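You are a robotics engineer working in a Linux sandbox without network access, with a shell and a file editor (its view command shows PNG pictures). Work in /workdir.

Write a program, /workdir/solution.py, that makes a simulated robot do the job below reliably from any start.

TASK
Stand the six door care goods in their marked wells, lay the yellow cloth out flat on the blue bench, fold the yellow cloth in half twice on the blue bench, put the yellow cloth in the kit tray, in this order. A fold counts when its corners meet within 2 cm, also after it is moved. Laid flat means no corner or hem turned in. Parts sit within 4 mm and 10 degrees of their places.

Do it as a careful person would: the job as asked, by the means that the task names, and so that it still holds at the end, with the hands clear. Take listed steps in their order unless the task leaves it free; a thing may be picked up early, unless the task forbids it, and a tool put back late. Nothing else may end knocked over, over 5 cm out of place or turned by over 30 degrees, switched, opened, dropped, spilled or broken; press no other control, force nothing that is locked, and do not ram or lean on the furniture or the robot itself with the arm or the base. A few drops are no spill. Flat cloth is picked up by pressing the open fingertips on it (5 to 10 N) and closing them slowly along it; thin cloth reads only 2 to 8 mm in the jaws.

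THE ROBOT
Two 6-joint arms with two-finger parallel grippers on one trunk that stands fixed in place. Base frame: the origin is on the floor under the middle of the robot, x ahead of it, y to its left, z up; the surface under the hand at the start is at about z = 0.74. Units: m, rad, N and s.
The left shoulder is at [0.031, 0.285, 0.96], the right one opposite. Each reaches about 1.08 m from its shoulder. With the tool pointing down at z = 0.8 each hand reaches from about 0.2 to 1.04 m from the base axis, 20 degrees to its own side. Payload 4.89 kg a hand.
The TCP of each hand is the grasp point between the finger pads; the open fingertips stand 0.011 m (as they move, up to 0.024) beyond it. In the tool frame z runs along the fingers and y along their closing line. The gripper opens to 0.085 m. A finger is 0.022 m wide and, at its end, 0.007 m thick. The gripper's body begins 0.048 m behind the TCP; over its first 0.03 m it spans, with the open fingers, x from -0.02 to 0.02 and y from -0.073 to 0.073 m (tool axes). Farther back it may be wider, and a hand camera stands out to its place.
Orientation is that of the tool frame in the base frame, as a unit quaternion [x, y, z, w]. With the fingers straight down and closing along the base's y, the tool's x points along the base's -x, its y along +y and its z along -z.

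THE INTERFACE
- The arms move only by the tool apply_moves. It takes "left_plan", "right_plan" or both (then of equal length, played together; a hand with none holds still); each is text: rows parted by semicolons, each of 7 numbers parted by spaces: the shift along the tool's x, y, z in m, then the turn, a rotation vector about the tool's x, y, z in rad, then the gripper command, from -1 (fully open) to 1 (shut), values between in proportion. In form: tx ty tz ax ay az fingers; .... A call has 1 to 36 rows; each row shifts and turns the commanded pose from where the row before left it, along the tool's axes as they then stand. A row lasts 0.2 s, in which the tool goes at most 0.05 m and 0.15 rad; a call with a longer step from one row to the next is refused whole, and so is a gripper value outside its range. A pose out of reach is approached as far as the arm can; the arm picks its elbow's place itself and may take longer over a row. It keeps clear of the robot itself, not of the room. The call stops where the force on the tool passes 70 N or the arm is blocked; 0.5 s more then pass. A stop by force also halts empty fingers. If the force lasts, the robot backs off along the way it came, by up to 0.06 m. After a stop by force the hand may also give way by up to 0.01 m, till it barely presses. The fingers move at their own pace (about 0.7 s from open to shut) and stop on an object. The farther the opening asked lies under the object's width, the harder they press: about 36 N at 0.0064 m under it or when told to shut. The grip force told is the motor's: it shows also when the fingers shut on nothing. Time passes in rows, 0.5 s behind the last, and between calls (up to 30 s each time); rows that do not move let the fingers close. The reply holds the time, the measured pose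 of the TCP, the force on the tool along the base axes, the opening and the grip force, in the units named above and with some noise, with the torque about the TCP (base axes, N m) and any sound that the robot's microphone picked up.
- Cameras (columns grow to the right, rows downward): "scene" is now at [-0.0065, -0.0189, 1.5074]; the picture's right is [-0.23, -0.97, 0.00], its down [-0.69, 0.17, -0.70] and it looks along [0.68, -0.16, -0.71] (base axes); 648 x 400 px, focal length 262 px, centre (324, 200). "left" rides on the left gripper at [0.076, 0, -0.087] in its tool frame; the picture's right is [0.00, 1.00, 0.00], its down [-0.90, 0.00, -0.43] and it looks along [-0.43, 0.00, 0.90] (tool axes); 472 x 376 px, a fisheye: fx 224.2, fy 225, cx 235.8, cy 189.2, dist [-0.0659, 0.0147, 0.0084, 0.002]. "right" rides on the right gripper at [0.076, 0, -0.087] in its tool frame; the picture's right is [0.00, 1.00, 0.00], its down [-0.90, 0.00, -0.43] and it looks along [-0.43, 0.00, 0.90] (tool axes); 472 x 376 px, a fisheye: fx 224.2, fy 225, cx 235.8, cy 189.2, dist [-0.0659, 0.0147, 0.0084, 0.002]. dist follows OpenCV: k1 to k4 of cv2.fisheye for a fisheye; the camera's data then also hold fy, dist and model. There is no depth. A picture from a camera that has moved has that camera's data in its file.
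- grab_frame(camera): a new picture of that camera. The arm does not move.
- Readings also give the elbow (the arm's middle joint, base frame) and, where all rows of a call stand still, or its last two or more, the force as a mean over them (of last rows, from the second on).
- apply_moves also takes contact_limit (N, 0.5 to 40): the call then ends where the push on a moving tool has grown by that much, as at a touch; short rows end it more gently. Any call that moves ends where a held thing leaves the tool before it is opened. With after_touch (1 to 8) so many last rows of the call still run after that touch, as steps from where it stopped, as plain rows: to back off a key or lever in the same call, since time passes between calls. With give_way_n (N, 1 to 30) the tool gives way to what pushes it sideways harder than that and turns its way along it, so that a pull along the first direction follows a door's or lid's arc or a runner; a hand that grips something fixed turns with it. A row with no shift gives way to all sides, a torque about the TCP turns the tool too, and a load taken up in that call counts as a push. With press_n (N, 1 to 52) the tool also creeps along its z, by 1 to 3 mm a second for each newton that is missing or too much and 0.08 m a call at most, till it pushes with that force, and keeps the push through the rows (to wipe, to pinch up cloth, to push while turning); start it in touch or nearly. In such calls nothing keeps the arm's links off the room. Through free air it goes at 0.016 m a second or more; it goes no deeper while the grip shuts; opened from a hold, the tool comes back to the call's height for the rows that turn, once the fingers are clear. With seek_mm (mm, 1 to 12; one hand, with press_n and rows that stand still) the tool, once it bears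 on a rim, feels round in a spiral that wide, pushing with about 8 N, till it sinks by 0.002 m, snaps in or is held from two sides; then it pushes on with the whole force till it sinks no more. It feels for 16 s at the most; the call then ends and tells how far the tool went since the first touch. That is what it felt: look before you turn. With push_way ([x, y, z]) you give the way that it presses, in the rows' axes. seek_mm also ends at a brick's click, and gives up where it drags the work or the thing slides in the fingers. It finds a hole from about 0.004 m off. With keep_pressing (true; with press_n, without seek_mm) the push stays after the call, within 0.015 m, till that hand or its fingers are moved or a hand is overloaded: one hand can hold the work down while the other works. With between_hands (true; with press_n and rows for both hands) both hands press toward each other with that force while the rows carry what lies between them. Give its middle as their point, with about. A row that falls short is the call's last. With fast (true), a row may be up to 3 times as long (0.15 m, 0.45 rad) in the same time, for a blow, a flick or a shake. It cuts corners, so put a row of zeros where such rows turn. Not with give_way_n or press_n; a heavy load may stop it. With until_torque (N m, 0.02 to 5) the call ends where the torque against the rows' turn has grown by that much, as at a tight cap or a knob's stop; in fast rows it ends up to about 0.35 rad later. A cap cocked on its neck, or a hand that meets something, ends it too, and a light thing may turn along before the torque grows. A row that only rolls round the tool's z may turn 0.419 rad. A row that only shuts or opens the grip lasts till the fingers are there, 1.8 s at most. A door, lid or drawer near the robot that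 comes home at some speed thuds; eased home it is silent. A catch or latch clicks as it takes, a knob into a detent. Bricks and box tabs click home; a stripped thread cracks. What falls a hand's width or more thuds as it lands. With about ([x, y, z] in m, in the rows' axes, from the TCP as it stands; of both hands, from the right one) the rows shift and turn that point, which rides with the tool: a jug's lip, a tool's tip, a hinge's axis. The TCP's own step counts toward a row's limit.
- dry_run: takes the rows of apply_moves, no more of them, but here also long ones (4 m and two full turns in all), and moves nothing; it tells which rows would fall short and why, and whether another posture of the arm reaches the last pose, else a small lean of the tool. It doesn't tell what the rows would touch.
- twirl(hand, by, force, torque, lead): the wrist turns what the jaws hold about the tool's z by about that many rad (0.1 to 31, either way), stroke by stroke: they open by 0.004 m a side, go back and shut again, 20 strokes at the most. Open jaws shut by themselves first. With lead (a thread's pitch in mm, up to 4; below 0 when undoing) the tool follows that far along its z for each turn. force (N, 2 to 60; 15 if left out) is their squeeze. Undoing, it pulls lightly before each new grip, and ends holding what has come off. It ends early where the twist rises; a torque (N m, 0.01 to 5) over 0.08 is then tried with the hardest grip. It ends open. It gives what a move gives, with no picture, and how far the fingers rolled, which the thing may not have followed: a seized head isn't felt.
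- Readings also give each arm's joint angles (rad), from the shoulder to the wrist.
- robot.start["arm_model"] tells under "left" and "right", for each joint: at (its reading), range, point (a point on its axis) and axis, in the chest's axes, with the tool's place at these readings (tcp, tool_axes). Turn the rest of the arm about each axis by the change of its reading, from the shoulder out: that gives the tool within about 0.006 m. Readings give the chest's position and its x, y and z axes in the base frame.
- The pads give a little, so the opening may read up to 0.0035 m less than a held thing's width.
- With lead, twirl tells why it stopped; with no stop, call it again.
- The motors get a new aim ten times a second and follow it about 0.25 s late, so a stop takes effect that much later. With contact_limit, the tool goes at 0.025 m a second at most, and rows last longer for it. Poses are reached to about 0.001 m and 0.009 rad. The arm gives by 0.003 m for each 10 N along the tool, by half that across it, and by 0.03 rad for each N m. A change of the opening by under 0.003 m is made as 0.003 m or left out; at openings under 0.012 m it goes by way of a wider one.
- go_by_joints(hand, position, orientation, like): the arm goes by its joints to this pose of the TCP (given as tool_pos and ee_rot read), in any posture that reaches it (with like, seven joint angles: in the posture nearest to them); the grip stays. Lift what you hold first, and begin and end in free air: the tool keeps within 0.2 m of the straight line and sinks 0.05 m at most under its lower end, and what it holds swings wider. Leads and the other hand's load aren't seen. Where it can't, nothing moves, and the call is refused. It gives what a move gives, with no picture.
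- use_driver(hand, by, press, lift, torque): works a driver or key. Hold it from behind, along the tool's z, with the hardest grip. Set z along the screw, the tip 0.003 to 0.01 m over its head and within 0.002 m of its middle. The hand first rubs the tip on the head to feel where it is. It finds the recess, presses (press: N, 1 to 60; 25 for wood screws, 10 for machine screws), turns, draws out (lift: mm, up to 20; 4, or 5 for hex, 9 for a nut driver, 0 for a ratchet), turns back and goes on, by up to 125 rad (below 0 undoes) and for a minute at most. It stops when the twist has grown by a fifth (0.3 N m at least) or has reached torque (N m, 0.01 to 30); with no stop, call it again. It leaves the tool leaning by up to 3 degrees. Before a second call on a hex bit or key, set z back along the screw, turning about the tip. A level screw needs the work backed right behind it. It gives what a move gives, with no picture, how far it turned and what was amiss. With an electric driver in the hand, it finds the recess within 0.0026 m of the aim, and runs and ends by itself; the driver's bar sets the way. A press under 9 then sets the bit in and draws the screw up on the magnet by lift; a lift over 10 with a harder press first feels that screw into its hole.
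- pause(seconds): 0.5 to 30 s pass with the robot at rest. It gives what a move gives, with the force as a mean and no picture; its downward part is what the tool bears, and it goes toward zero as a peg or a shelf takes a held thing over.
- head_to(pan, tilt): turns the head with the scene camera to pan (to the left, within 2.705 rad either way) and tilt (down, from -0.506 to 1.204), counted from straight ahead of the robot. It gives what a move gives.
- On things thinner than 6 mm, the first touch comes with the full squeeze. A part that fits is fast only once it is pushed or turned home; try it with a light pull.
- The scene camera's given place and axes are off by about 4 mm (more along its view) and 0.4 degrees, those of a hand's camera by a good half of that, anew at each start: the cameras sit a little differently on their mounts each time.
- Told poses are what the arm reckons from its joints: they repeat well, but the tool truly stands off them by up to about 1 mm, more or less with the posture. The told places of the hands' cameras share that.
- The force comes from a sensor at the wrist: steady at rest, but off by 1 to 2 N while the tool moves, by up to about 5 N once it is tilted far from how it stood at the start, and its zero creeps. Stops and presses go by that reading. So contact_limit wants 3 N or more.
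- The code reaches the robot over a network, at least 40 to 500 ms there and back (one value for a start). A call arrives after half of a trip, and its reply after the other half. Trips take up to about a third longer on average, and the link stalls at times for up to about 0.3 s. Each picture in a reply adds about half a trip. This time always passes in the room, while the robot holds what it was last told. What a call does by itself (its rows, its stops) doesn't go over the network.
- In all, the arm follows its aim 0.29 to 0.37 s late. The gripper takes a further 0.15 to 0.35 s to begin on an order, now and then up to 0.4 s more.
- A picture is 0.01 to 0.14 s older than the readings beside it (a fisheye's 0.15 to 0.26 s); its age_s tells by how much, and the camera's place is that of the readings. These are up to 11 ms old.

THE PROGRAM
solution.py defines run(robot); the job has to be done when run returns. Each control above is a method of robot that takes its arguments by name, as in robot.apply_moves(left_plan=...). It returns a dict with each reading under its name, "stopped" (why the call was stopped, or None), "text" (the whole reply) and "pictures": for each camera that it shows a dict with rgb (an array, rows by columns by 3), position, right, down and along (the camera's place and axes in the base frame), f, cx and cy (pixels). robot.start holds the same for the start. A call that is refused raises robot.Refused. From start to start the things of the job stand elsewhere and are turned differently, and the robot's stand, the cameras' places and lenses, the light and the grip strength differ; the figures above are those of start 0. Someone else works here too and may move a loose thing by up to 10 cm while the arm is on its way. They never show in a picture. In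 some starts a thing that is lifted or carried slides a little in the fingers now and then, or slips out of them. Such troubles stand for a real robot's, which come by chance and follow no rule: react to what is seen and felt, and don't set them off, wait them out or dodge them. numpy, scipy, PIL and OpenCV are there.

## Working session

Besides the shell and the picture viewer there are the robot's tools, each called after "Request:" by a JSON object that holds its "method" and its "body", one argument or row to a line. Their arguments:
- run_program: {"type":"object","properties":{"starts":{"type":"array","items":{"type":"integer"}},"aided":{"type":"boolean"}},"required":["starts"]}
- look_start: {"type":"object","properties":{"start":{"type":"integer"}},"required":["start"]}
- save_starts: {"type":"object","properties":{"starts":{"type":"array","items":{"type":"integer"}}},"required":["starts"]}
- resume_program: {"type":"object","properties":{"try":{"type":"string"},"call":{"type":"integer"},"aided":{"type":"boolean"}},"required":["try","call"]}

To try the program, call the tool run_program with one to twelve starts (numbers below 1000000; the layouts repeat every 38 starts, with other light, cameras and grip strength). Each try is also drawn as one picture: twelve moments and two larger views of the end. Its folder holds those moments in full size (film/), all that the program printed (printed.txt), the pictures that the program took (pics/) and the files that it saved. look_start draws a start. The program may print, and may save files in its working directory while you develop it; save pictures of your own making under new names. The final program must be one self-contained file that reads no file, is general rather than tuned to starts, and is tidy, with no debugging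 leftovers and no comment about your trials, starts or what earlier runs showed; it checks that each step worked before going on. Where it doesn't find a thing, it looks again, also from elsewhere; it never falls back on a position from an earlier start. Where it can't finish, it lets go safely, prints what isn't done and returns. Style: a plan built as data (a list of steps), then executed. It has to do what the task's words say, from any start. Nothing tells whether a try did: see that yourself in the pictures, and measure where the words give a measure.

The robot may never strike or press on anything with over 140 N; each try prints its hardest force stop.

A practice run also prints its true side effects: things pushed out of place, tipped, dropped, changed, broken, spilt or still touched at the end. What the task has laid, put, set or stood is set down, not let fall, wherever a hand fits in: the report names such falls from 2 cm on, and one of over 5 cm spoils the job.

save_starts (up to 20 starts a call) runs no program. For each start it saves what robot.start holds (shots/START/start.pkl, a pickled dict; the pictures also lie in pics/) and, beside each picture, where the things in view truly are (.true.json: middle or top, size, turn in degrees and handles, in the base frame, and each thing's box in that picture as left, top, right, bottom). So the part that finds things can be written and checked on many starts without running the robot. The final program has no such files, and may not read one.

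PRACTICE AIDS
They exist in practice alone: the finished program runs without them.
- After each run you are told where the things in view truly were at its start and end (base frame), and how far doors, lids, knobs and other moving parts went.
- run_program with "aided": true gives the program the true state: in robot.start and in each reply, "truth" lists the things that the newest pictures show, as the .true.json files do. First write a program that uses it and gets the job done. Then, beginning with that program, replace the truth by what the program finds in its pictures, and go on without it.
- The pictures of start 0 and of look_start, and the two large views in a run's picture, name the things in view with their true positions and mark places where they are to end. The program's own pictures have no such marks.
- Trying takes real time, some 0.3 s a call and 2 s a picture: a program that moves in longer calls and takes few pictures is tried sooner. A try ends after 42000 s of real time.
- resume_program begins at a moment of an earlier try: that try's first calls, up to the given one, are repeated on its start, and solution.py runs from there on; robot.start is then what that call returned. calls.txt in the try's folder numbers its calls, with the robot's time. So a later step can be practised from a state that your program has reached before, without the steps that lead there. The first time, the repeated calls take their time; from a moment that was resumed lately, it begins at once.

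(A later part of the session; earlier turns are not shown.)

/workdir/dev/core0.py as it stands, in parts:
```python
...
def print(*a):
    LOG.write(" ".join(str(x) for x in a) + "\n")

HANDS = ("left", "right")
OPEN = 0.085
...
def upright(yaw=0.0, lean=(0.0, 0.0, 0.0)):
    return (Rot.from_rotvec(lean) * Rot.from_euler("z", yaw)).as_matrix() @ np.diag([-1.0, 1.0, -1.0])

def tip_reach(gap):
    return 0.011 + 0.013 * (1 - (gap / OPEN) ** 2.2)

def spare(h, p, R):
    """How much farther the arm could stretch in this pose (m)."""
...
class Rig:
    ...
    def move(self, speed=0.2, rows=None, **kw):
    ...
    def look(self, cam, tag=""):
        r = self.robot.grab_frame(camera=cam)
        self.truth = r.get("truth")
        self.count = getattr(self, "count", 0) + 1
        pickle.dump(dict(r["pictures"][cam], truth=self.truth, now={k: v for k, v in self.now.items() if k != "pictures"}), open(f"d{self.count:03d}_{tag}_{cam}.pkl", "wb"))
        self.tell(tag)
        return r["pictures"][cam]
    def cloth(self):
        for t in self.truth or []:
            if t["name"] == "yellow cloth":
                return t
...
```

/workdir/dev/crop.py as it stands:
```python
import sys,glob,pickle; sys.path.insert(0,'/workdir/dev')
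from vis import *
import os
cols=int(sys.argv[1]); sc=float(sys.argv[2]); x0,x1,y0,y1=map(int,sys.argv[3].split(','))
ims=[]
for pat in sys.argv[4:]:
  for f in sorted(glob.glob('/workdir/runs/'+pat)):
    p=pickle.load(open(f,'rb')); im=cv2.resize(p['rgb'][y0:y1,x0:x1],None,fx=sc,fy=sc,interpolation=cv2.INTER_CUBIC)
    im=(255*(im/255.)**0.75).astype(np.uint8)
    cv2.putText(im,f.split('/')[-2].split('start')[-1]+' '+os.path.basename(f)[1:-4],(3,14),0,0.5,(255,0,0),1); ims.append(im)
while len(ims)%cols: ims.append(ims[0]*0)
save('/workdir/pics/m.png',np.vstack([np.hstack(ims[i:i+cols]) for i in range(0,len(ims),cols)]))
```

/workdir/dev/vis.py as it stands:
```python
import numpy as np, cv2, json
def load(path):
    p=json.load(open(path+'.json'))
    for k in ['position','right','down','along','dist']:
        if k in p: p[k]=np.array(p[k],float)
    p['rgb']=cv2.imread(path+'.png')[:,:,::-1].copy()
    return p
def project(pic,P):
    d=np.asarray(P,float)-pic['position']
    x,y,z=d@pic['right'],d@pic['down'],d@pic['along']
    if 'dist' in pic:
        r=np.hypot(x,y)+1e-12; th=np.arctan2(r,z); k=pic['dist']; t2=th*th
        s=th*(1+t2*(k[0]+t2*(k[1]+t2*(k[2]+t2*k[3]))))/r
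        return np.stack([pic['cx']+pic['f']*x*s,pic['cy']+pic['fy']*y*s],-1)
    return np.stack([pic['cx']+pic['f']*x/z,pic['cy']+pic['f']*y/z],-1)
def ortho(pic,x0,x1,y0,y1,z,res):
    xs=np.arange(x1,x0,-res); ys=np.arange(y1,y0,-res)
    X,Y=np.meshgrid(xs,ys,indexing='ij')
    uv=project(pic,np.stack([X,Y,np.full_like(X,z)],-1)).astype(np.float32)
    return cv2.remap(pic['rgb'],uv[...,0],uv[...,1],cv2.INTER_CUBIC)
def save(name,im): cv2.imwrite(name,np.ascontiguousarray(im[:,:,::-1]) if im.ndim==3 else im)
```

View /workdir/pics/m.png

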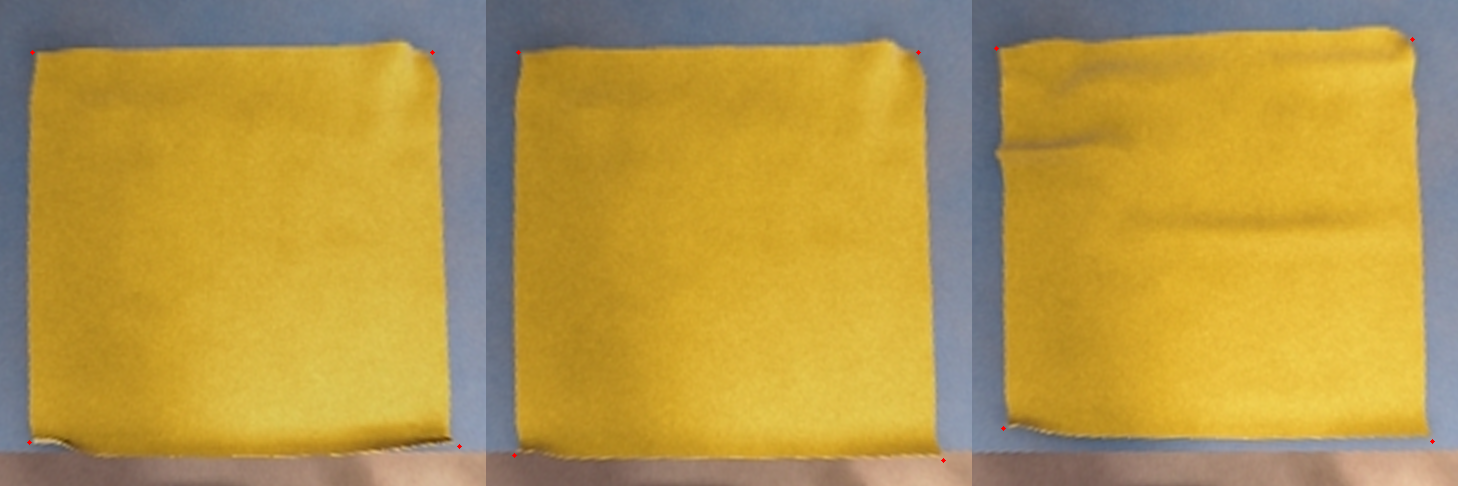

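```bash
cd /workdir
tail -3 runs/008_start5/calls.txt; python3 -c "
import pickle;s=pickle.load(open('shots/5/start.pkl','rb'))
for h in ['left','right']: print([ (round(j['at'],2),j['range']) for j in s['arm_model'][h]['joints']] if 'joints' in s['arm_model'][h] else s['arm_model'][h].keys())"
cat > dev/lib1.py <<'EOF'
SIDE = {"left": 1, "right": -1}
YC = -0.09
BENCH = 0.74
def unit(v):
    v = np.asarray(v, float); return v / np.linalg.norm(v)
def v3(p, z=0.0):
    return np.array([p[0], p[1], z], float)

class Pair:
    """Both hands on one line: u points from the right hand to the left."""
    def __init__(self, rig, u, half, splay=0.0):
        self.rig, self.u, self.half, self.splay = rig, unit(v3(u)), half, splay
    def poses(self, c, z, trail=(0, 0), gap=None, wider=0.0):
        out = {}
        for h, s in SIDE.items():
            x = s * self.u
            R = np.column_stack([x, np.cross(-Z, x), -Z])
            R = Rot.from_rotvec(np.cross(Z, v3(trail))).as_matrix() @ Rot.from_rotvec(np.cross(Z, x) * self.splay).as_matrix() @ R
            tip = v3(c, z) + x * (self.half + wider)
            g = self.rig.gap[h] if gap is None else gap
            out[h] = (tip - R[:, 2] * tip_reach(g), R, gap)
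        return out
    def go(self, *way, **opt):
        ps = [self.poses(*w) for w in way]
        print("  spare", [[round(spare(h, p[h][0], p[h][1]), 3) for h in HANDS] for p in ps])
        return self.rig.move(**{h: [p[h] for p in ps] for h in HANDS}, **opt)
    def pinch(self, c, gap, force=7, thick=0.0, rows=4):
        self.go((c, BENCH + 0.07, (0, 0), gap), (c, BENCH + 0.007 + thick + 0.011 * np.sin(self.splay), (0, 0), gap))
        self.rig.move(left=(None,), right=(None,), rows=3, press_n=force)
        self.rig.move(left=(None, None, 0.0), right=(None, None, 0.0), rows=rows, press_n=force)
    def release(self, gap=0.02):
        rig = self.rig
        rig.move(**{h: [(None, None, gap), (None,), (None,), (None,), (rig.aim[h][0] - 0.05 * rig.aim[h][1][:, 2],)] for h in HANDS}, speed=0.1)
        rig.move(**{h: (rig.aim[h][0] + 0.07 * Z + 0.04 * s * self.u,) for h, s in SIDE.items()})

def survey(rig, tag, at=(0.78, YC, 1.0)):
    rig.move(left=([0.60, 0.22, 0.98], upright(), OPEN), right=(at, upright(np.pi / 2) if False else upright(), OPEN))
    rig.look("right", tag)
    return np.array(rig.cloth()["own_corners"])
EOF
cat > dev/exp6.py <<'EOF'
def run(robot):
    rig = Rig(robot)
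    K = np.array([[0.872, 0.059], [0.883, -0.229], [0.600, -0.239], [0.604, 0.053]])
    a, b = (K[0] + K[3]) / 2, (K[1] + K[2]) / 2
    P = Pair(rig, a - b, np.linalg.norm(a - b) / 2 - 0.022)
    c = (a + b) / 2
    P.go((c, 0.88, (0, 0), 0.06))
    P.pinch(c, 0.06)
    P.go((c, 0.80), ((c[0] - 0.02, c[1]), 0.89), speed=0.15)
    P.u = np.array([0.0, 1.0, 0.0])
    P.go(((0.565, YC), 0.885), ((0.565, YC), 0.82), ((0.63, YC), 0.785, (0.2, 0)), ((0.72, YC), 0.765, (0.45, 0)), ((0.75, YC), 0.748, (0.5, 0)), speed=0.15)
    rig.look("right", "landed")
    P.release()
    K = survey(rig, "fold1", (0.74, YC, 0.95))
    free = K[:, 0].mean()
    ym = K[:, 1].mean()
    c = np.array([free + 0.072, ym])
    P = Pair(rig, (-1, 0), 0.072 - 0.02, 0.2)
    rig.move(right=([0.80, -0.2, 0.95], upright(np.pi / 2), 0.06))
    P.go((c, 0.88, (0, 0), 0.06, 0.06), (c, 0.85, (0, 0), 0.06))
    P.pinch(c, 0.06, thick=0.004)
    rig.look("right", "pinch2"); rig.look("left", "pinch2")
    P.go((c, 0.80), (c + [0, -0.04], 0.885), (c + [0, -0.09], 0.885), speed=0.15)
    rig.look("left", "hang2")
    P.go((c + [0, -0.08], 0.86, (0, 0.1)), (c + [0, -0.02], 0.795, (0, 0.3)), (c + [0, 0.04], 0.765, (0, 0.55)), (c + [0, 0.06], 0.752, (0, 0.6)), speed=0.12)
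    rig.look("left", "landed2")
    P.release()
    rig.move(right=([0.80, -0.2, 0.95], upright(np.pi / 2), 0.06))
    K = survey(rig, "fold2", (0.74, YC, 0.92))
EOF
cat dev/core0.py dev/lib1.py dev/exp6.py > solution.py
```

```text
55 135.9 s apply_moves
56 139.1 s apply_moves
57 139.2 s grab_frame
dict_keys(['at', 'range', 'point', 'axis', 'slides', 'tcp', 'tool_axes'])
dict_keys(['at', 'range', 'point', 'axis', 'slides', 'tcp', 'tool_axes'])
```

Request:
{"method": "resume_program", "body": {
  "try": "008_start5",
  "call": 57,
  "aided": true
}}

```text
start 5: the program ran to its end; ended at 205 s after 27 calls; force stops 0; side effects: none; picture: runs/009_start5/film.png
truly, at the start (base frame, m): white wax stick middle [0.793, 0.209, 0.767], turned -104.0 degrees; beige wax stick middle [0.789, 0.348, 0.767], turned -106.0 degrees; red wax stick middle [0.678, 0.265, 0.767], turned 48.0 degrees; brown wax stick middle [0.823, 0.45, 0.767], turned -98.0 degrees; door oil bottle middle [0.838, 0.254, 0.78], turned 2.0 degrees; green wax tin middle [0.717, 0.356, 0.757], turned -126.0 degrees; yellow cloth middle [0.799, -0.073, 0.757], its own corners [[0.697, -0.037, 0.741], [0.706, -0.121, 0.749], [0.876, -0.061, 0.741], [0.825, 0.031, 0.741]], 30% lying open; blue bench top [0.84, -0.08, 0.74], turned -90.0 degrees; kit tray top [0.762, -0.33, 0.746], turned -90.0 degrees; kit tray middle [0.795, -0.33, 0.755], turned -90.0 degrees
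truly, at the end (base frame, m): white wax stick middle [0.793, 0.209, 0.767], turned -104.0 degrees; beige wax stick middle [0.789, 0.348, 0.767], turned -106.0 degrees; red wax stick middle [0.678, 0.265, 0.767], turned 48.0 degrees; brown wax stick middle [0.823, 0.45, 0.767], turned -98.0 degrees; door oil bottle middle [0.838, 0.254, 0.78], turned 2.0 degrees; green wax tin middle [0.717, 0.356, 0.757], turned -126.0 degrees; yellow cloth middle [0.695, -0.093, 0.746], its own corners [[0.622, -0.162, 0.741], [0.618, -0.156, 0.755], [0.623, -0.161, 0.749], [0.632, -0.128, 0.74]], 26% lying open; blue bench top [0.84, -0.08, 0.74], turned -90.0 degrees; kit tray top [0.762, -0.427, 0.746], turned -89.0 degrees; kit tray middle [0.795, -0.426, 0.755], turned -89.0 degrees; care kit leaflet middle [0.986, 0.307, 0.873], turned -88.0 degrees
```

```bash
cd /workdir; d=$(ls -d runs/* | tail -1); cut -c1-170 $d/log.txt | grep -v "err \[.\{4,6\} .\{4,5\} .\{3,5\}\] 0\.[0-9]* w=0.0[2-8]" ; python3 dev/crop.py 4 0.8 0,472,0,376 "$(basename $d)/d*.pkl"; python3 -c "
import pickle;s=pickle.load(open('shots/5/start.pkl','rb'))
for h in ['left','right']: print(s['arm_model'][h]['range'])"
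```

```text
  spare [[np.float64(0.124), np.float64(0.191)]]
  spare [[np.float64(0.139), np.float64(0.207)], [np.float64(0.146), np.float64(0.215)]]
  t=150.7 l [0.7396 0.032  0.7648] err [ 0.2 -0.7  5.1] 0.32 w=0.0019 F=[ 0.9 -0.5  7.1] g=40.1 {'press_n': 7}  (37s)
  t=150.7 r [ 0.7425 -0.2122  0.7652] err [0.5 0.4 5.6] 0.61 w=0.0019 F=[-1.3  0.4  6.3] g=39.6 {'press_n': 7}  (37s)
  spare [[np.float64(0.139), np.float64(0.208)], [np.float64(0.136), np.float64(0.204)]]
  t=152.7 l [0.7177 0.0355 0.9099] err [-0.6  1.5 -4.1] 0.50 w=0.0019 F=[ 0.5 -1.2 -0.5] g=39.7   (20s)
  t=152.7 r [ 0.7215 -0.2116  0.9104] err [ 0.3  0.4 -3.6] 0.36 w=0.0019 F=[-0.2  1.   0.1] g=40.0   (20s)
  spare [[np.float64(0.261), np.float64(0.347)], [np.float64(0.28), np.float64(0.369)], [np.float64(0.185), np.float64(0.262)], [np.float64(0.046), np.float64(0.11)], [np
  t=157.2 l [0.7616 0.0335 0.7692] err [0.1 0.5 0.1] 0.27 w=0.0019 F=[ 0.4 -1.2 -1. ] g=39.9   (57s)
  t=157.2 r [ 0.7609 -0.2137  0.7688] err [-0.6 -0.7 -0.3] 0.27 w=0.0019 F=[-0.7  2.5  0.1] g=39.9   (57s)
CLOTH landed ([[0.629, 0.061, 0.741], [0.629, -0.227, 0.754], [0.662, -0.246, 0.755], [0.661, 0.045, 0.756]], 0.765, 0.47)
  t=161.3 l [0.7714 0.0747 0.8617] err [0.2 0.3 0.6] 0.19 w=0.0201 F=[ 0.6 -0.7 -0.9] g=0.0   (3s)
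  t=164.6 r [ 0.74   -0.0893  0.9503] err [0.  0.7 0.3] 0.43 w=0.0849 F=[-0.2 -0.2  0.1] g=0.1   (5s)
CLOTH fold1 ([[0.629, 0.061, 0.741], [0.629, -0.227, 0.754], [0.663, -0.244, 0.755], [0.659, 0.045, 0.756]], 0.763, 0.5)
  spare [[np.float64(0.197), np.float64(0.017)], [np.float64(0.161), np.float64(0.078)]]
  t=172.5 r [ 0.7731 -0.0909  0.8679] err [0.5 0.4 0.3] 0.26 w=0.0620 F=[-0.2  0.9  0.3] g=0.0   (7s)
  spare [[np.float64(0.168), np.float64(0.086)], [np.float64(0.173), np.float64(0.094)]]
  t=173.8 r [ 0.7732 -0.0905  0.7711] err [0.6 0.8 0.3] 0.26 w=0.0620 F=[0.  0.6 0.3] g=0.0   (3s)
  t=187.2 l [ 0.6647 -0.0917  0.7666] err [ 0.9 -0.3  4.1] 0.16 w=0.0028 F=[1.6 0.5 7.2] g=12.7 {'press_n': 7}  (115s)
  t=187.2 r [ 0.7719 -0.0898  0.7657] err [-0.1  0.4  3.3] 0.26 w=0.0019 F=[-1.8  2.4  8.5] g=39.7 {'press_n': 7}  (115s)
CLOTH pinch2 ([[0.621, 0.033, 0.741], [0.616, -0.198, 0.754], [0.627, -0.206, 0.75], [0.649, 0.016, 0.755]], 0.771, 0.43)
CLOTH pinch2 ([[0.621, 0.033, 0.741], [0.616, -0.198, 0.754], [0.627, -0.206, 0.75], [0.649, 0.016, 0.755]], 0.771, 0.43)
  spare [[np.float64(0.169), np.float64(0.086)], [np.float64(0.125), np.float64(0.082)], [np.float64(0.09), np.float64(0.098)]]
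  t=190.1 l [ 0.6608 -0.1809  0.9041] err [ 0.6  0.4 -4.4] 0.44 w=0.0028 F=[ 4.5  0.2 -0.1] g=12.1   (31s)
  t=190.1 r [ 0.7727 -0.1823  0.9036] err [-1.1 -1.  -4.9] 0.59 w=0.0019 F=[-5.3  1.6  0.5] g=40.1   (31s)
CLOTH hang2 ([[0.627, -0.18, 0.749], [0.624, -0.196, 0.762], [0.634, -0.203, 0.761], [0.653, -0.156, 0.77]], 0.9, 0.09)
  spare [[np.float64(0.122), np.float64(0.093)], [np.float64(0.207), np.float64(0.061)], [np.float64(0.277), np.float64(-0.0)], [np.float64(0.291), np.float64(-0.019)]]
  t=193.5 l [ 0.6597 -0.0295  0.7788] err [ -0.5 -11.5   7.4] 1.44 w=0.0028 F=[ 6.2 -1.1  0.2] g=12.5  {'right hand out of reach, approached as far as the arm can': 'row 
  t=193.5 r [ 0.7731 -0.039   0.7838] err [ -0.7 -21.   12.4] 2.63 w=0.0019 F=[-6.2  1.4 -1.3] g=39.6  {'right hand out of reach, approached as far as the arm can': 'row 
CLOTH landed2 ([[0.621, -0.16, 0.743], [0.619, -0.158, 0.756], [0.624, -0.161, 0.748], [0.632, -0.129, 0.74]], 0.783, 0.24)
  t=204.9 l [0.6013 0.2204 0.9808] err [1.3 0.4 0.8] 0.26 w=0.0853 F=[ 0.5 -0.6 -0.2] g=0.0   (5s)
  t=204.9 r [ 0.7403 -0.0898  0.9204] err [0.3 0.2 0.4] 0.50 w=0.0828 F=[-0.1 -0.4  0.1] g=0.0   (5s)
CLOTH fold2 ([[0.622, -0.162, 0.741], [0.618, -0.156, 0.755], [0.623, -0.161, 0.749], [0.632, -0.128, 0.74]], 0.769, 0.26)
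[[-2.96706, 2.96706], [-1.65806, 1.95477], [0.0, 0.0], [0.03491, 2.86234], [-1.15192, 4.76475], [-2.96706, 2.96706], [-3.05433, 3.05433]]
[[-2.96706, 2.96706], [-1.65806, 1.95477], [0.0, 0.0], [0.03491, 2.86234], [-1.15192, 4.76475], [-2.96706, 2.96706], [-3.05433, 3.05433]]
```

View /workdir/pics/m.png

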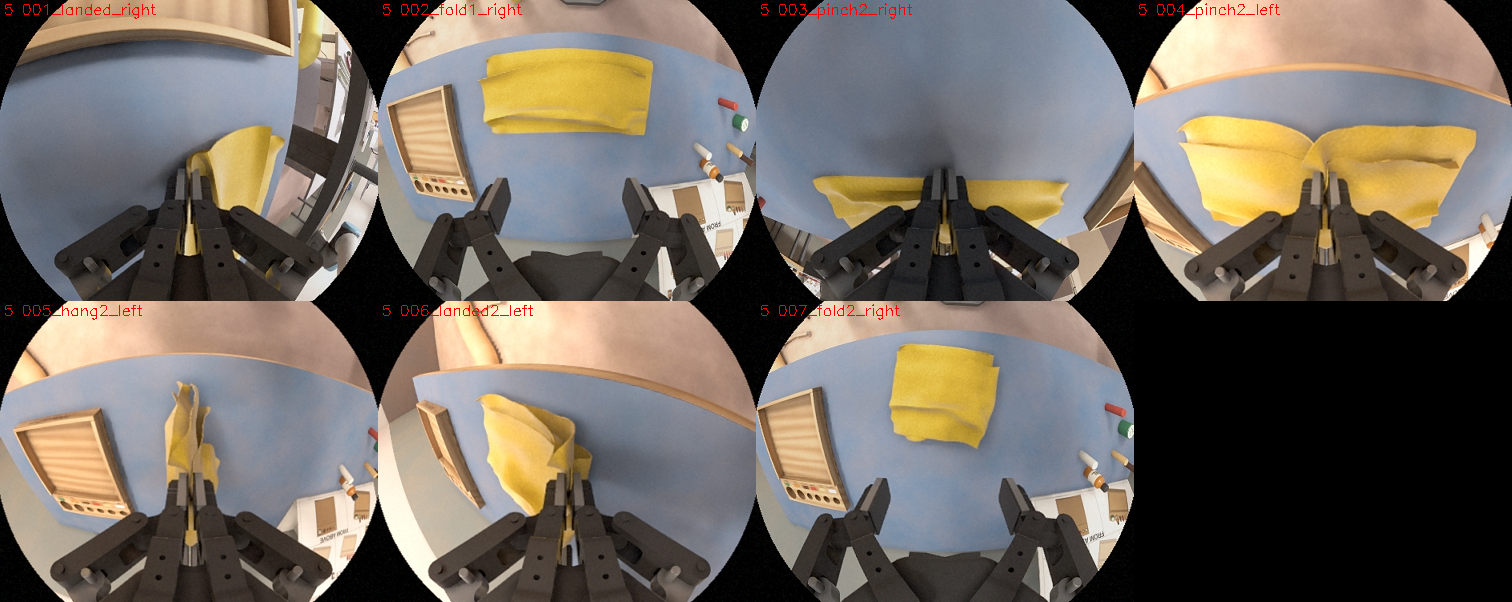

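```bash
cd /workdir
python3 - <<'EOF'
import sys,glob,pickle; sys.path.insert(0,'dev')
from vis import *
ims=[]
for f in sorted(glob.glob('runs/006_start*/d*heap*')):
    p=pickle.load(open(f,'rb'))
    t=[t for t in p['truth'] if t['name']=='yellow cloth'][0]
    cx,cy=t['centre'][:2]
    r=0.00115
    im=ortho(p,cx-0.15,cx+0.15,cy-0.14,cy+0.14,0.75,r)[:260,:243].copy()
    for i,c in enumerate(t['own_corners']):
        o=p['position']; c=np.array(c); q=o+(c-o)*(0.75-o[2])/(c[2]-o[2])
        cv2.circle(im,(int((cy+0.14-q[1])/r),int((cx+0.15-q[0])/r)),2,[(255,0,0),(0,160,0),(0,0,255),(0,0,0)][i],-1)
    cv2.putText(im,f.split('start')[1].split('/')[0]+f" {cx:.2f} z{t['own_corners'][0][2]-.74:.3f} {t['own_corners'][1][2]-.74:.3f}",(2,12),0,0.45,(255,255,255),1)
    ims.append(im)
save('pics/m.png',np.vstack([np.hstack(ims[:6]),np.hstack(ims[6:])]))
EOF
```

```text
(no output)
```

View /workdir/pics/m.png

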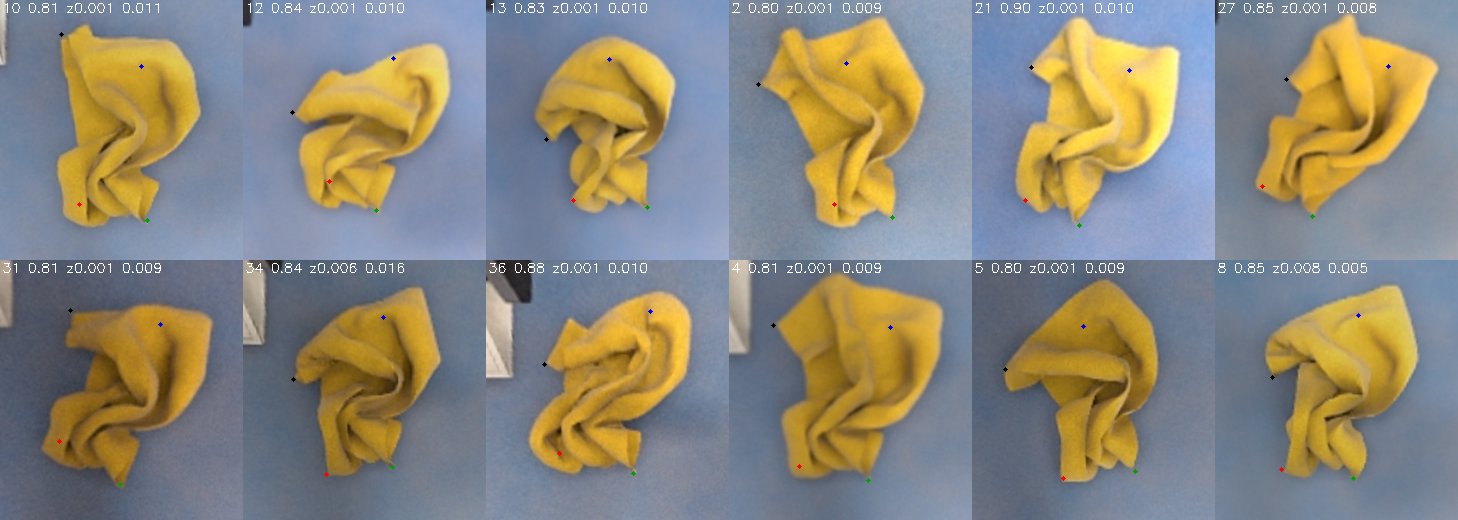

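```bash
cd /workdir; cat > dev/exp7.py <<'EOF'
def run(robot):
    rig = Rig(robot)
    L, Rr = upright(-np.pi / 2), upright(np.pi / 2)
    def both(l, r, z, **opt):
        rig.move(left=([*l, z], L, 0.0), right=([*r, z], Rr, 0.0), **opt)
    both((0.63, 0.046), (0.63, -0.228), 0.84)
    both((0.63, 0.046), (0.63, -0.228), 0.7675)
    both((0.602, 0.046), (0.600, -0.228), 0.7675, speed=0.06)
    rig.look("right", "on")
    rig.move(left=(None,), right=(None,), rows=8, press_n=10)
    rig.look("right", "pressed")
    both((0.602, 0.046), (0.600, -0.228), 0.81)
    rig.look("right", "after10")
    both((0.63, 0.046), (0.63, -0.228), 0.80)
    both((0.63, 0.046), (0.63, -0.228), 0.7675)
    both((0.588, 0.046), (0.602, -0.228), 0.7675, speed=0.06)
    rig.move(right=(None,), rows=10, press_n=30)
    rig.move(left=([0.588, 0.046, 0.75],), speed=0.05)
    rig.look("left", "bent")
    both((0.58, 0.046), (0.602, -0.228), 0.81)
    survey(rig, "end")
EOF
cat dev/core0.py dev/lib1.py dev/exp7.py > solution.py
```

```text
(no output)
```

Request:
{"method": "resume_program", "body": {
  "try": "006_start5",
  "call": 36,
  "aided": true
}}

```text
start 5: the program ran to its end; ended at 120 s after 17 calls; force stops 0; side effects: none; picture: runs/010_start5/film.png
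truly, at the start (base frame, m): white wax stick middle [0.793, 0.209, 0.767], turned -104.0 degrees; beige wax stick middle [0.789, 0.348, 0.767], turned -106.0 degrees; red wax stick middle [0.678, 0.265, 0.767], turned 48.0 degrees; brown wax stick middle [0.823, 0.45, 0.767], turned -98.0 degrees; door oil bottle middle [0.838, 0.254, 0.78], turned 2.0 degrees; green wax tin middle [0.717, 0.356, 0.757], turned -126.0 degrees; yellow cloth middle [0.799, -0.073, 0.757], its own corners [[0.697, -0.037, 0.741], [0.706, -0.121, 0.749], [0.876, -0.061, 0.741], [0.825, 0.031, 0.741]], 30% lying open; blue bench top [0.84, -0.08, 0.74], turned -90.0 degrees; kit tray top [0.762, -0.33, 0.746], turned -90.0 degrees; kit tray middle [0.795, -0.33, 0.755], turned -90.0 degrees
truly, at the end (base frame, m): white wax stick middle [0.793, 0.209, 0.767], turned -104.0 degrees; beige wax stick middle [0.789, 0.348, 0.767], turned -106.0 degrees; red wax stick middle [0.678, 0.265, 0.767], turned 48.0 degrees; brown wax stick middle [0.823, 0.45, 0.767], turned -98.0 degrees; door oil bottle middle [0.838, 0.254, 0.78], turned 2.0 degrees; green wax tin middle [0.717, 0.356, 0.757], turned -126.0 degrees; yellow cloth middle [0.732, -0.085, 0.741], its own corners [[0.869, 0.053, 0.753], [0.874, -0.223, 0.741], [0.591, -0.236, 0.752], [0.592, 0.055, 0.754]], 97% lying open; blue bench top [0.84, -0.08, 0.74], turned -90.0 degrees; kit tray top [0.762, -0.427, 0.746], turned -89.0 degrees; kit tray middle [0.795, -0.426, 0.755], turned -89.0 degrees; care kit leaflet middle [0.986, 0.307, 0.873], turned -88.0 degrees
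```

```bash
cd /workdir; d=$(ls -d runs/* | tail -1); cut -c1-150 $d/log.txt | grep  "CLOTH\|press" ; python3 dev/crop.py 5 1.2 110,360,40,290 "$(basename $d)/d*.pkl"
```

```text
CLOTH on ([[0.869, 0.053, 0.753], [0.874, -0.223, 0.741], [0.586, -0.236, 0.745], [0.59, 0.055, 0.752]], 0.753, 0.97)
  t=104.6 l [0.6036 0.0472 0.7646] err [ 1.6  1.2 -2.9] 0.20 w=0.0000 F=[-2.2  1.1 11. ] g=28.2 {'press_n': 10}  (11s)
  t=104.6 r [ 0.6003 -0.2254  0.765 ] err [ 0.5  0.2 -1.7] 0.11 w=0.0000 F=[-1.9 -0.6 10. ] g=32.1 {'press_n': 10}  (11s)
CLOTH pressed ([[0.869, 0.053, 0.753], [0.874, -0.223, 0.741], [0.586, -0.236, 0.74], [0.586, 0.055, 0.744]], 0.753, 0.98)
CLOTH after10 ([[0.869, 0.053, 0.753], [0.874, -0.223, 0.741], [0.59, -0.236, 0.751], [0.594, 0.055, 0.755]], 0.755, 0.97)
  t=112.7 r [ 0.6023 -0.2281  0.7648] err [ 0.3 -0.1 -2.7] 0.30 w=0.0000 F=[-5.8 -2.7 29.7] g=31.8 {'press_n': 30}  (16s)
CLOTH bent ([[0.869, 0.053, 0.753], [0.874, -0.223, 0.741], [0.586, -0.236, 0.74], [0.585, 0.055, 0.74]], 0.753, 0.97)
CLOTH end ([[0.869, 0.053, 0.753], [0.874, -0.223, 0.741], [0.591, -0.236, 0.752], [0.592, 0.055, 0.754]], 0.754, 0.97)
```

View /workdir/pics/m.png

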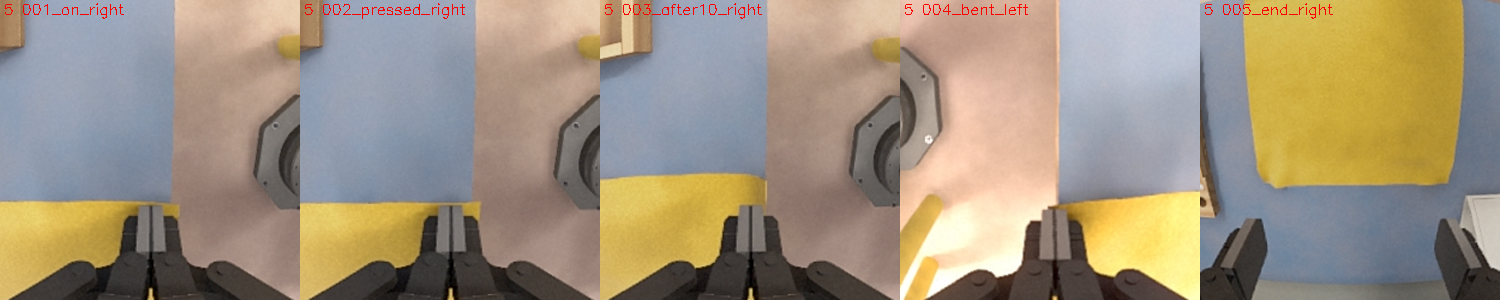

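```bash
cd /workdir
python3 - <<'EOF'
import sys,glob,pickle; sys.path.insert(0,'dev')
from vis import *
ims=[]
for f in ['runs/009_start5/d002_fold1_right.pkl','runs/009_start5/d007_fold2_right.pkl']:
    p=pickle.load(open(f,'rb')); r=0.0007; im=ortho(p,0.58,0.84,-0.27,0.09,0.748,r)
    for x in np.arange(0.6,0.84,0.05): cv2.putText(im,f"{x:.2f}",(0,int((0.84-x)/r)),0,0.4,(255,255,255),1)
    for y in np.arange(-0.25,0.09,0.05): cv2.putText(im,f"|{y:.2f}",(int((0.09-y)/r),10),0,0.4,(255,255,255),1)
    for t in p['truth']:
        if t['name']=='yellow cloth':
            for c in t['own_corners']:
                o=p['position']; c=np.array(c); q=o+(c-o)*(0.748-o[2])/(c[2]-o[2])
                cv2.circle(im,(int((0.09-q[1])/r),int((0.84-q[0])/r)),2,(255,0,0),-1)
    ims.append(im)
save('pics/m.png',np.hstack(ims))
EOF
tail -1 runs/009_start5/calls.txt
```

```text
84 205.1 s grab_frame
```

View /workdir/pics/m.png

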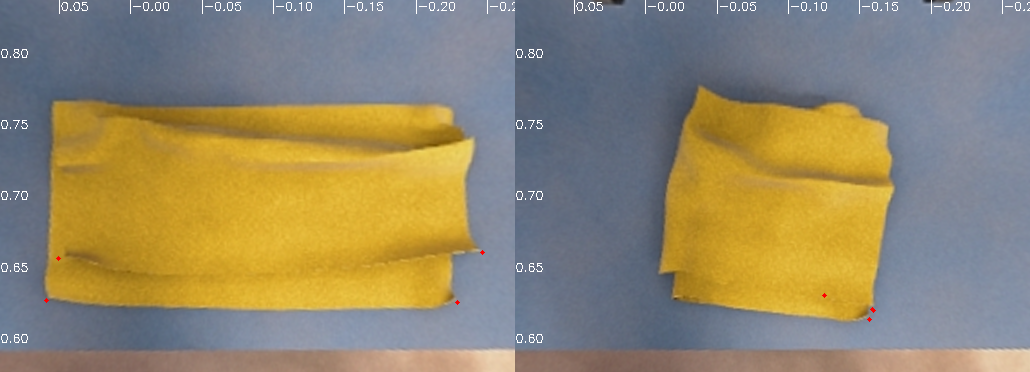

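```bash
cd /workdir; python3 - <<'EOF'
s=open('dev/lib1.py').read()
s=s.replace("def __init__(self, rig, u, half, splay=0.0):","def __init__(self, rig, u, half, splay=(0.0, 0.0)):")
s=s.replace("np.cross(Z, x) * self.splay)","np.cross(Z, x) * self.splay[s < 0])")
s=s.replace("0.011 * np.sin(self.splay)","0.011 * np.sin(max(self.splay))")
s=s.replace("[[round(spare(h, p[h][0], p[h][1]), 3) for h in HANDS] for p in ps])","np.min([[spare(h, p[h][0], p[h][1]) for h in HANDS] for p in ps], 0).round(3))")
s=s.replace("""rows=rows, press_n=force)
    def release""","""rows=rows, press_n=force)
        self.rebase()
    def rebase(self, slack=0.001):
        tips = [self.rig.aim[h][0] + self.rig.aim[h][1][:, 2] * tip_reach(0) for h in HANDS]
        self.half = (tips[0] - tips[1]) @ self.u / 2 - slack
    def release""")
s+='''
def slide(rig, y0, y1):
    R = upright(np.pi / 2)
    rig.move(right=[([0.6635, y0, 0.85], R, 0.03), ([0.6635, y0, 0.777],), (None, None, 0.0), (None,), (None,), (None,)])
    rig.move(right=([0.6635, y1, 0.777],), speed=0.06)
    rig.move(right=[(None, None, 0.03), (None,), (None,), (None,), ([0.6635, y1, 0.86],)])
'''
open('dev/lib1.py','w').write(s)
EOF
cat > dev/exp8.py <<'EOF'
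def run(robot):
    rig = Rig(robot)
    slide(rig, -0.427, -0.329)
    c = np.array([0.70, -0.038])
    P = Pair(rig, (-0.99, 0.13), 0.052, (0.3, 0.1))
    rig.move(right=([0.80, -0.2, 0.95], upright(np.pi / 2), 0.05))
    P.go((c, 0.88, (0, 0), 0.05, 0.06), (c, 0.85, (0, 0), 0.05))
    for sp in (0.2, 0.1, 0.0):
        P.splay = (sp, 0.0)
        print("SPLAY", sp)
        P.go((c, 0.85))
    P.splay = (0.25, 0.05)
    P.pinch(c, 0.05, thick=0.008, force=6)
    rig.look("right", "pinch3"); rig.look("left", "pinch3")
    P.go((c + [0, -0.01], 0.80), (c + [0, -0.06], 0.92, (0, 0.2)), speed=0.15)
    rig.look("left", "hang3")
    P.u = np.array([-1.0, 0, 0])
    P.go(((0.755, -0.39), 0.925, (0, 0.8)), ((0.755, -0.40), 0.885, (0, 0.8)), speed=0.15)
    rig.look("left", "over")
    P.go(((0.755, -0.37), 0.84, (0, 0.7)), ((0.755, -0.31), 0.79, (0, 0.6)), ((0.755, -0.275), 0.768, (0, 0.5)), ((0.755, -0.262), 0.76, (0, 0.5)), speed=0.12)
    rig.look("left", "landed3")
    P.release()
    rig.move(left=([0.60, 0.1, 0.95], upright()), right=([0.80, -0.33, 0.95], upright(np.pi / 2), 0.06))
    K = survey(rig, "end", (0.80, -0.33, 0.92))
EOF
cat dev/core0.py dev/lib1.py dev/exp8.py > solution.py
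```

```text
(no output)
```

Request:
{"method": "resume_program", "body": {
  "try": "009_start5",
  "call": 84,
  "aided": true
}}

```text
start 5: the program ran to its end; ended at 257 s after 24 calls; force stops 0; side effects: none; picture: runs/011_start5/film.png
truly, at the start (base frame, m): white wax stick middle [0.793, 0.209, 0.767], turned -104.0 degrees; beige wax stick middle [0.789, 0.348, 0.767], turned -106.0 degrees; red wax stick middle [0.678, 0.265, 0.767], turned 48.0 degrees; brown wax stick middle [0.823, 0.45, 0.767], turned -98.0 degrees; door oil bottle middle [0.838, 0.254, 0.78], turned 2.0 degrees; green wax tin middle [0.717, 0.356, 0.757], turned -126.0 degrees; yellow cloth middle [0.799, -0.073, 0.757], its own corners [[0.697, -0.037, 0.741], [0.706, -0.121, 0.749], [0.876, -0.061, 0.741], [0.825, 0.031, 0.741]], 30% lying open; blue bench top [0.84, -0.08, 0.74], turned -90.0 degrees; kit tray top [0.762, -0.33, 0.746], turned -90.0 degrees; kit tray middle [0.795, -0.33, 0.755], turned -90.0 degrees
truly, at the end (base frame, m): white wax stick middle [0.793, 0.209, 0.767], turned -104.0 degrees; beige wax stick middle [0.789, 0.348, 0.767], turned -106.0 degrees; red wax stick middle [0.678, 0.265, 0.767], turned 48.0 degrees; brown wax stick middle [0.823, 0.45, 0.767], turned -98.0 degrees; door oil bottle middle [0.838, 0.254, 0.78], turned 2.0 degrees; green wax tin middle [0.717, 0.356, 0.757], turned -126.0 degrees; yellow cloth middle [0.756, -0.199, 0.775], its own corners [[0.736, -0.213, 0.741], [0.727, -0.21, 0.755], [0.724, -0.213, 0.752], [0.795, -0.181, 0.741]], 17% lying open; blue bench top [0.84, -0.08, 0.74], turned -90.0 degrees; kit tray top [0.761, -0.334, 0.746], turned -91.0 degrees; kit tray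 middle [0.794, -0.335, 0.755], turned -91.0 degrees; care kit leaflet middle [0.986, 0.307, 0.873], turned -88.0 degrees
```

```bash
cd /workdir; d=$(ls -d runs/* | tail -1); cut -c1-190 $d/log.txt | sed -n '/SPLAY/,$p' | sed 's/ F=/ F/; s/  */ /g' ; python3 dev/crop.py 3 0.9 0,472,0,376 "$(basename $d)/d*.pkl"
```

```text
SPLAY 0.2
 spare [0.217 0.124]
 t=223.1 l [ 0.643 -0.0308 0.8684] err [-1.5 -0.1 -1.2] 5.49 w=0.0505 F[-0.6 -0.2 -0.2] g=0.2 {'stopped': 'stopped in row 1 (left hand): the arm was blocked (arm near the other arm); th
 t=223.1 r [ 0.7526 -0.0464 0.8702] err [ 1. -1.6 0.2] 5.63 w=0.0499 F[-0.3 0.2 0. ] g=0.1 {'stopped': 'stopped in row 1 (left hand): the arm was blocked (arm near the other arm); th
SPLAY 0.1
 spare [0.193 0.124]
 t=224.3 l [ 0.6443 -0.0306 0.8687] err [-2.2 0.4 -1.2] 6.93 w=0.0505 F[-0.1 -0.4 -0.2] g=0.1 {'left hand out of reach, approached as far as the arm can': 'row 2 (row 2: the arm would m
 t=224.3 r [ 0.7524 -0.0455 0.8698] err [ 0.8 -0.7 -0.2] 2.76 w=0.0499 F[-0.5 0.1 -0.2] g=0.0 {'left hand out of reach, approached as far as the arm can': 'row 2 (row 2: the arm would m
SPLAY 0.0
 spare [0.169 0.124]
 t=225.2 l [ 0.6443 -0.0307 0.8686] err [-4.1 0.5 -1.4] 12.66 w=0.0505 F[ 0. -0.4 -0.1] g=0.1 {'left hand out of reach, approached as far as the arm can': 'row 1 (row 1: the arm would 
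 t=225.2 r [ 0.7523 -0.0456 0.8697] err [ 0.7 -0.8 -0.3] 2.88 w=0.0499 F[-0.4 0.2 -0.1] g=0.0 {'left hand out of reach, approached as far as the arm can': 'row 1 (row 1: the arm would m
 spare [0.235 0.121]
 t=226.6 l [ 0.6433 -0.0304 0.7776] err [-0.2 0.2 0.5] 0.08 w=0.0505 F[-0.3 -0.1 0.1] g=0.1 {'stops so far': 1} (5s)
 t=226.6 r [ 0.7522 -0.0447 0.7775] err [-0.3 0.2 -0.2] 0.13 w=0.0499 F[-0.2 0.1 0.4] g=0.0 {'stops so far': 1} (5s)
 t=227.9 l [ 0.6454 -0.0308 0.7706] err [ 1.9 -0.2 -6.5] 0.06 w=0.0505 F[ 0.1 -0.6 0.5] g=0.1 {'press_n': 6} {'stops so far': 1} (13s)
 t=227.9 r [ 0.7519 -0.045 0.7709] err [-0.6 -0.1 -6.8] 0.16 w=0.0499 F[-0.2 0.2 0.2] g=0.0 {'press_n': 6} {'stops so far': 1} (13s)
 t=240.1 l [ 0.6479 -0.0313 0.7673] err [ 2.5 -0.5 -3.3] 0.28 w=0.0025 F[-0.2 0.9 7.6] g=7.9 {'press_n': 6} {'stops so far': 1} (206s)
 t=240.1 r [ 0.752 -0.0448 0.7665] err [ 0.1 0.2 -4.4] 0.26 w=0.0037 F[-1.6 -0.5 6.1] g=10.3 {'press_n': 6} {'stops so far': 1} (206s)
CLOTH pinch3 ([[0.626, -0.157, 0.741], [0.622, -0.145, 0.755], [0.625, -0.145, 0.753], [0.633, -0.124, 0.74]], 0.767, 0.23)
CLOTH pinch3 ([[0.626, -0.157, 0.741], [0.622, -0.145, 0.755], [0.625, -0.145, 0.753], [0.633, -0.124, 0.74]], 0.767, 0.23)
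 spare [0.203 0.098]
 t=242.8 l [ 0.6461 -0.0858 0.9392] err [-0.4 0.6 -3.4] 0.22 w=0.0025 F[ 0.3 -0.3 -0.9] g=7.2 {'stops so far': 1} (32s)
 t=242.8 r [ 0.7491 -0.0994 0.9406] err [ 0.3 0.2 -2.9] 0.34 w=0.0031 F[-0.5 0.9 -0.7] g=9.8 {'stops so far': 1} (32s)
CLOTH hang3 ([[0.66, -0.108, 0.775], [0.626, -0.112, 0.806], [0.647, -0.127, 0.802], [0.665, -0.075, 0.796]], 0.938, 0.11)
 spare [0.038 0.118]
 t=244.4 l [ 0.6549 -0.1327 0.9393] err [-46.2 250.6 38.1] 29.42 w=0.0025 F[ 0.1 -0.1 -0.5] g=7.3 {'left hand out of reach, approached as far as the arm can': 'row 2 (row 2: the arm wou
 t=244.4 r [ 0.7596 -0.1539 0.941 ] err [-44.6 228.9 39.3] 28.11 w=0.0031 F[-0.4 0.5 0. ] g=9.7 {'left hand out of reach, approached as far as the arm can': 'row 2 (row 2: the arm wou
CLOTH over ([[0.668, -0.167, 0.776], [0.635, -0.159, 0.806], [0.652, -0.178, 0.805], [0.676, -0.132, 0.796]], 0.938, 0.12)
 spare [0.053 0.116]
 t=246.0 l [ 0.6605 -0.1591 0.93 ] err [-40.6 91.8 149.6] 10.37 w=0.0025 F[ 1.2 -0.1 -0.4] g=7.4 {'left hand out of reach, approached as far as the arm can': 'row 2 (row 2: the arm wou
 t=246.0 r [ 0.7681 -0.1901 0.9259] err [-36.1 60.4 144.9] 8.06 w=0.0031 F[-1.6 1. -0.9] g=9.8 {'left hand out of reach, approached as far as the arm can': 'row 2 (row 2: the arm woul
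CLOTH landed3 ([[0.671, -0.197, 0.765], [0.644, -0.195, 0.792], [0.65, -0.199, 0.791], [0.681, -0.165, 0.785]], 0.927, 0.11)
 t=248.8 l [ 0.6485 -0.141 0.9752] err [ 0. 0.5 -0. ] 0.00 w=0.0205 F[ 0. 0.3 -0.8] g=0.1 {'stops so far': 1} (27s)
 t=248.8 r [ 0.7709 -0.1717 0.9724] err [-0.3 -0.3 0.2] 0.11 w=0.0205 F[-0.5 0.4 -0.7] g=0.0 {'stops so far': 1} (27s)
 t=250.1 l [ 0.6081 -0.1415 1.0456] err [-0.4 0. 0.4] 0.13 w=0.0205 F[ 0.4 -0.2 -0.4] g=0.1 {'stops so far': 1} (4s)
 t=250.1 r [ 0.811 -0.1713 1.0419] err [-0.2 0.1 -0.3] 0.11 w=0.0205 F[-0.7 0.1 -0.8] g=0.1 {'stops so far': 1} (4s)
 t=253.1 l [0.6 0.0998 0.9497] err [ 0. -0.2 -0.3] 0.28 w=0.0205 F[ 0.2 -0.6 0.2] g=0.1 {'stops so far': 1} (7s)
 t=253.1 r [ 0.7997 -0.3298 0.9509] err [-0.3 0.2 0.9] 0.40 w=0.0605 F[-0.4 0.5 0.2] g=0.0 {'stops so far': 1} (7s)
 t=256.3 l [0.5998 0.2202 0.9797] err [-0.2 0.2 -0.3] 0.11 w=0.0849 F[ 0.6 -0.8 -0.5] g=0.1 {'stops so far': 1} (8s)
 t=256.3 r [ 0.8001 -0.3303 0.9203] err [ 0.1 -0.3 0.3] 0.23 w=0.0853 F[-0.1 -0.3 -0.3] g=0.1 {'stops so far': 1} (8s)
CLOTH end ([[0.736, -0.213, 0.741], [0.727, -0.21, 0.755], [0.724, -0.213, 0.752], [0.795, -0.181, 0.741]], 0.847, 0.17)
```

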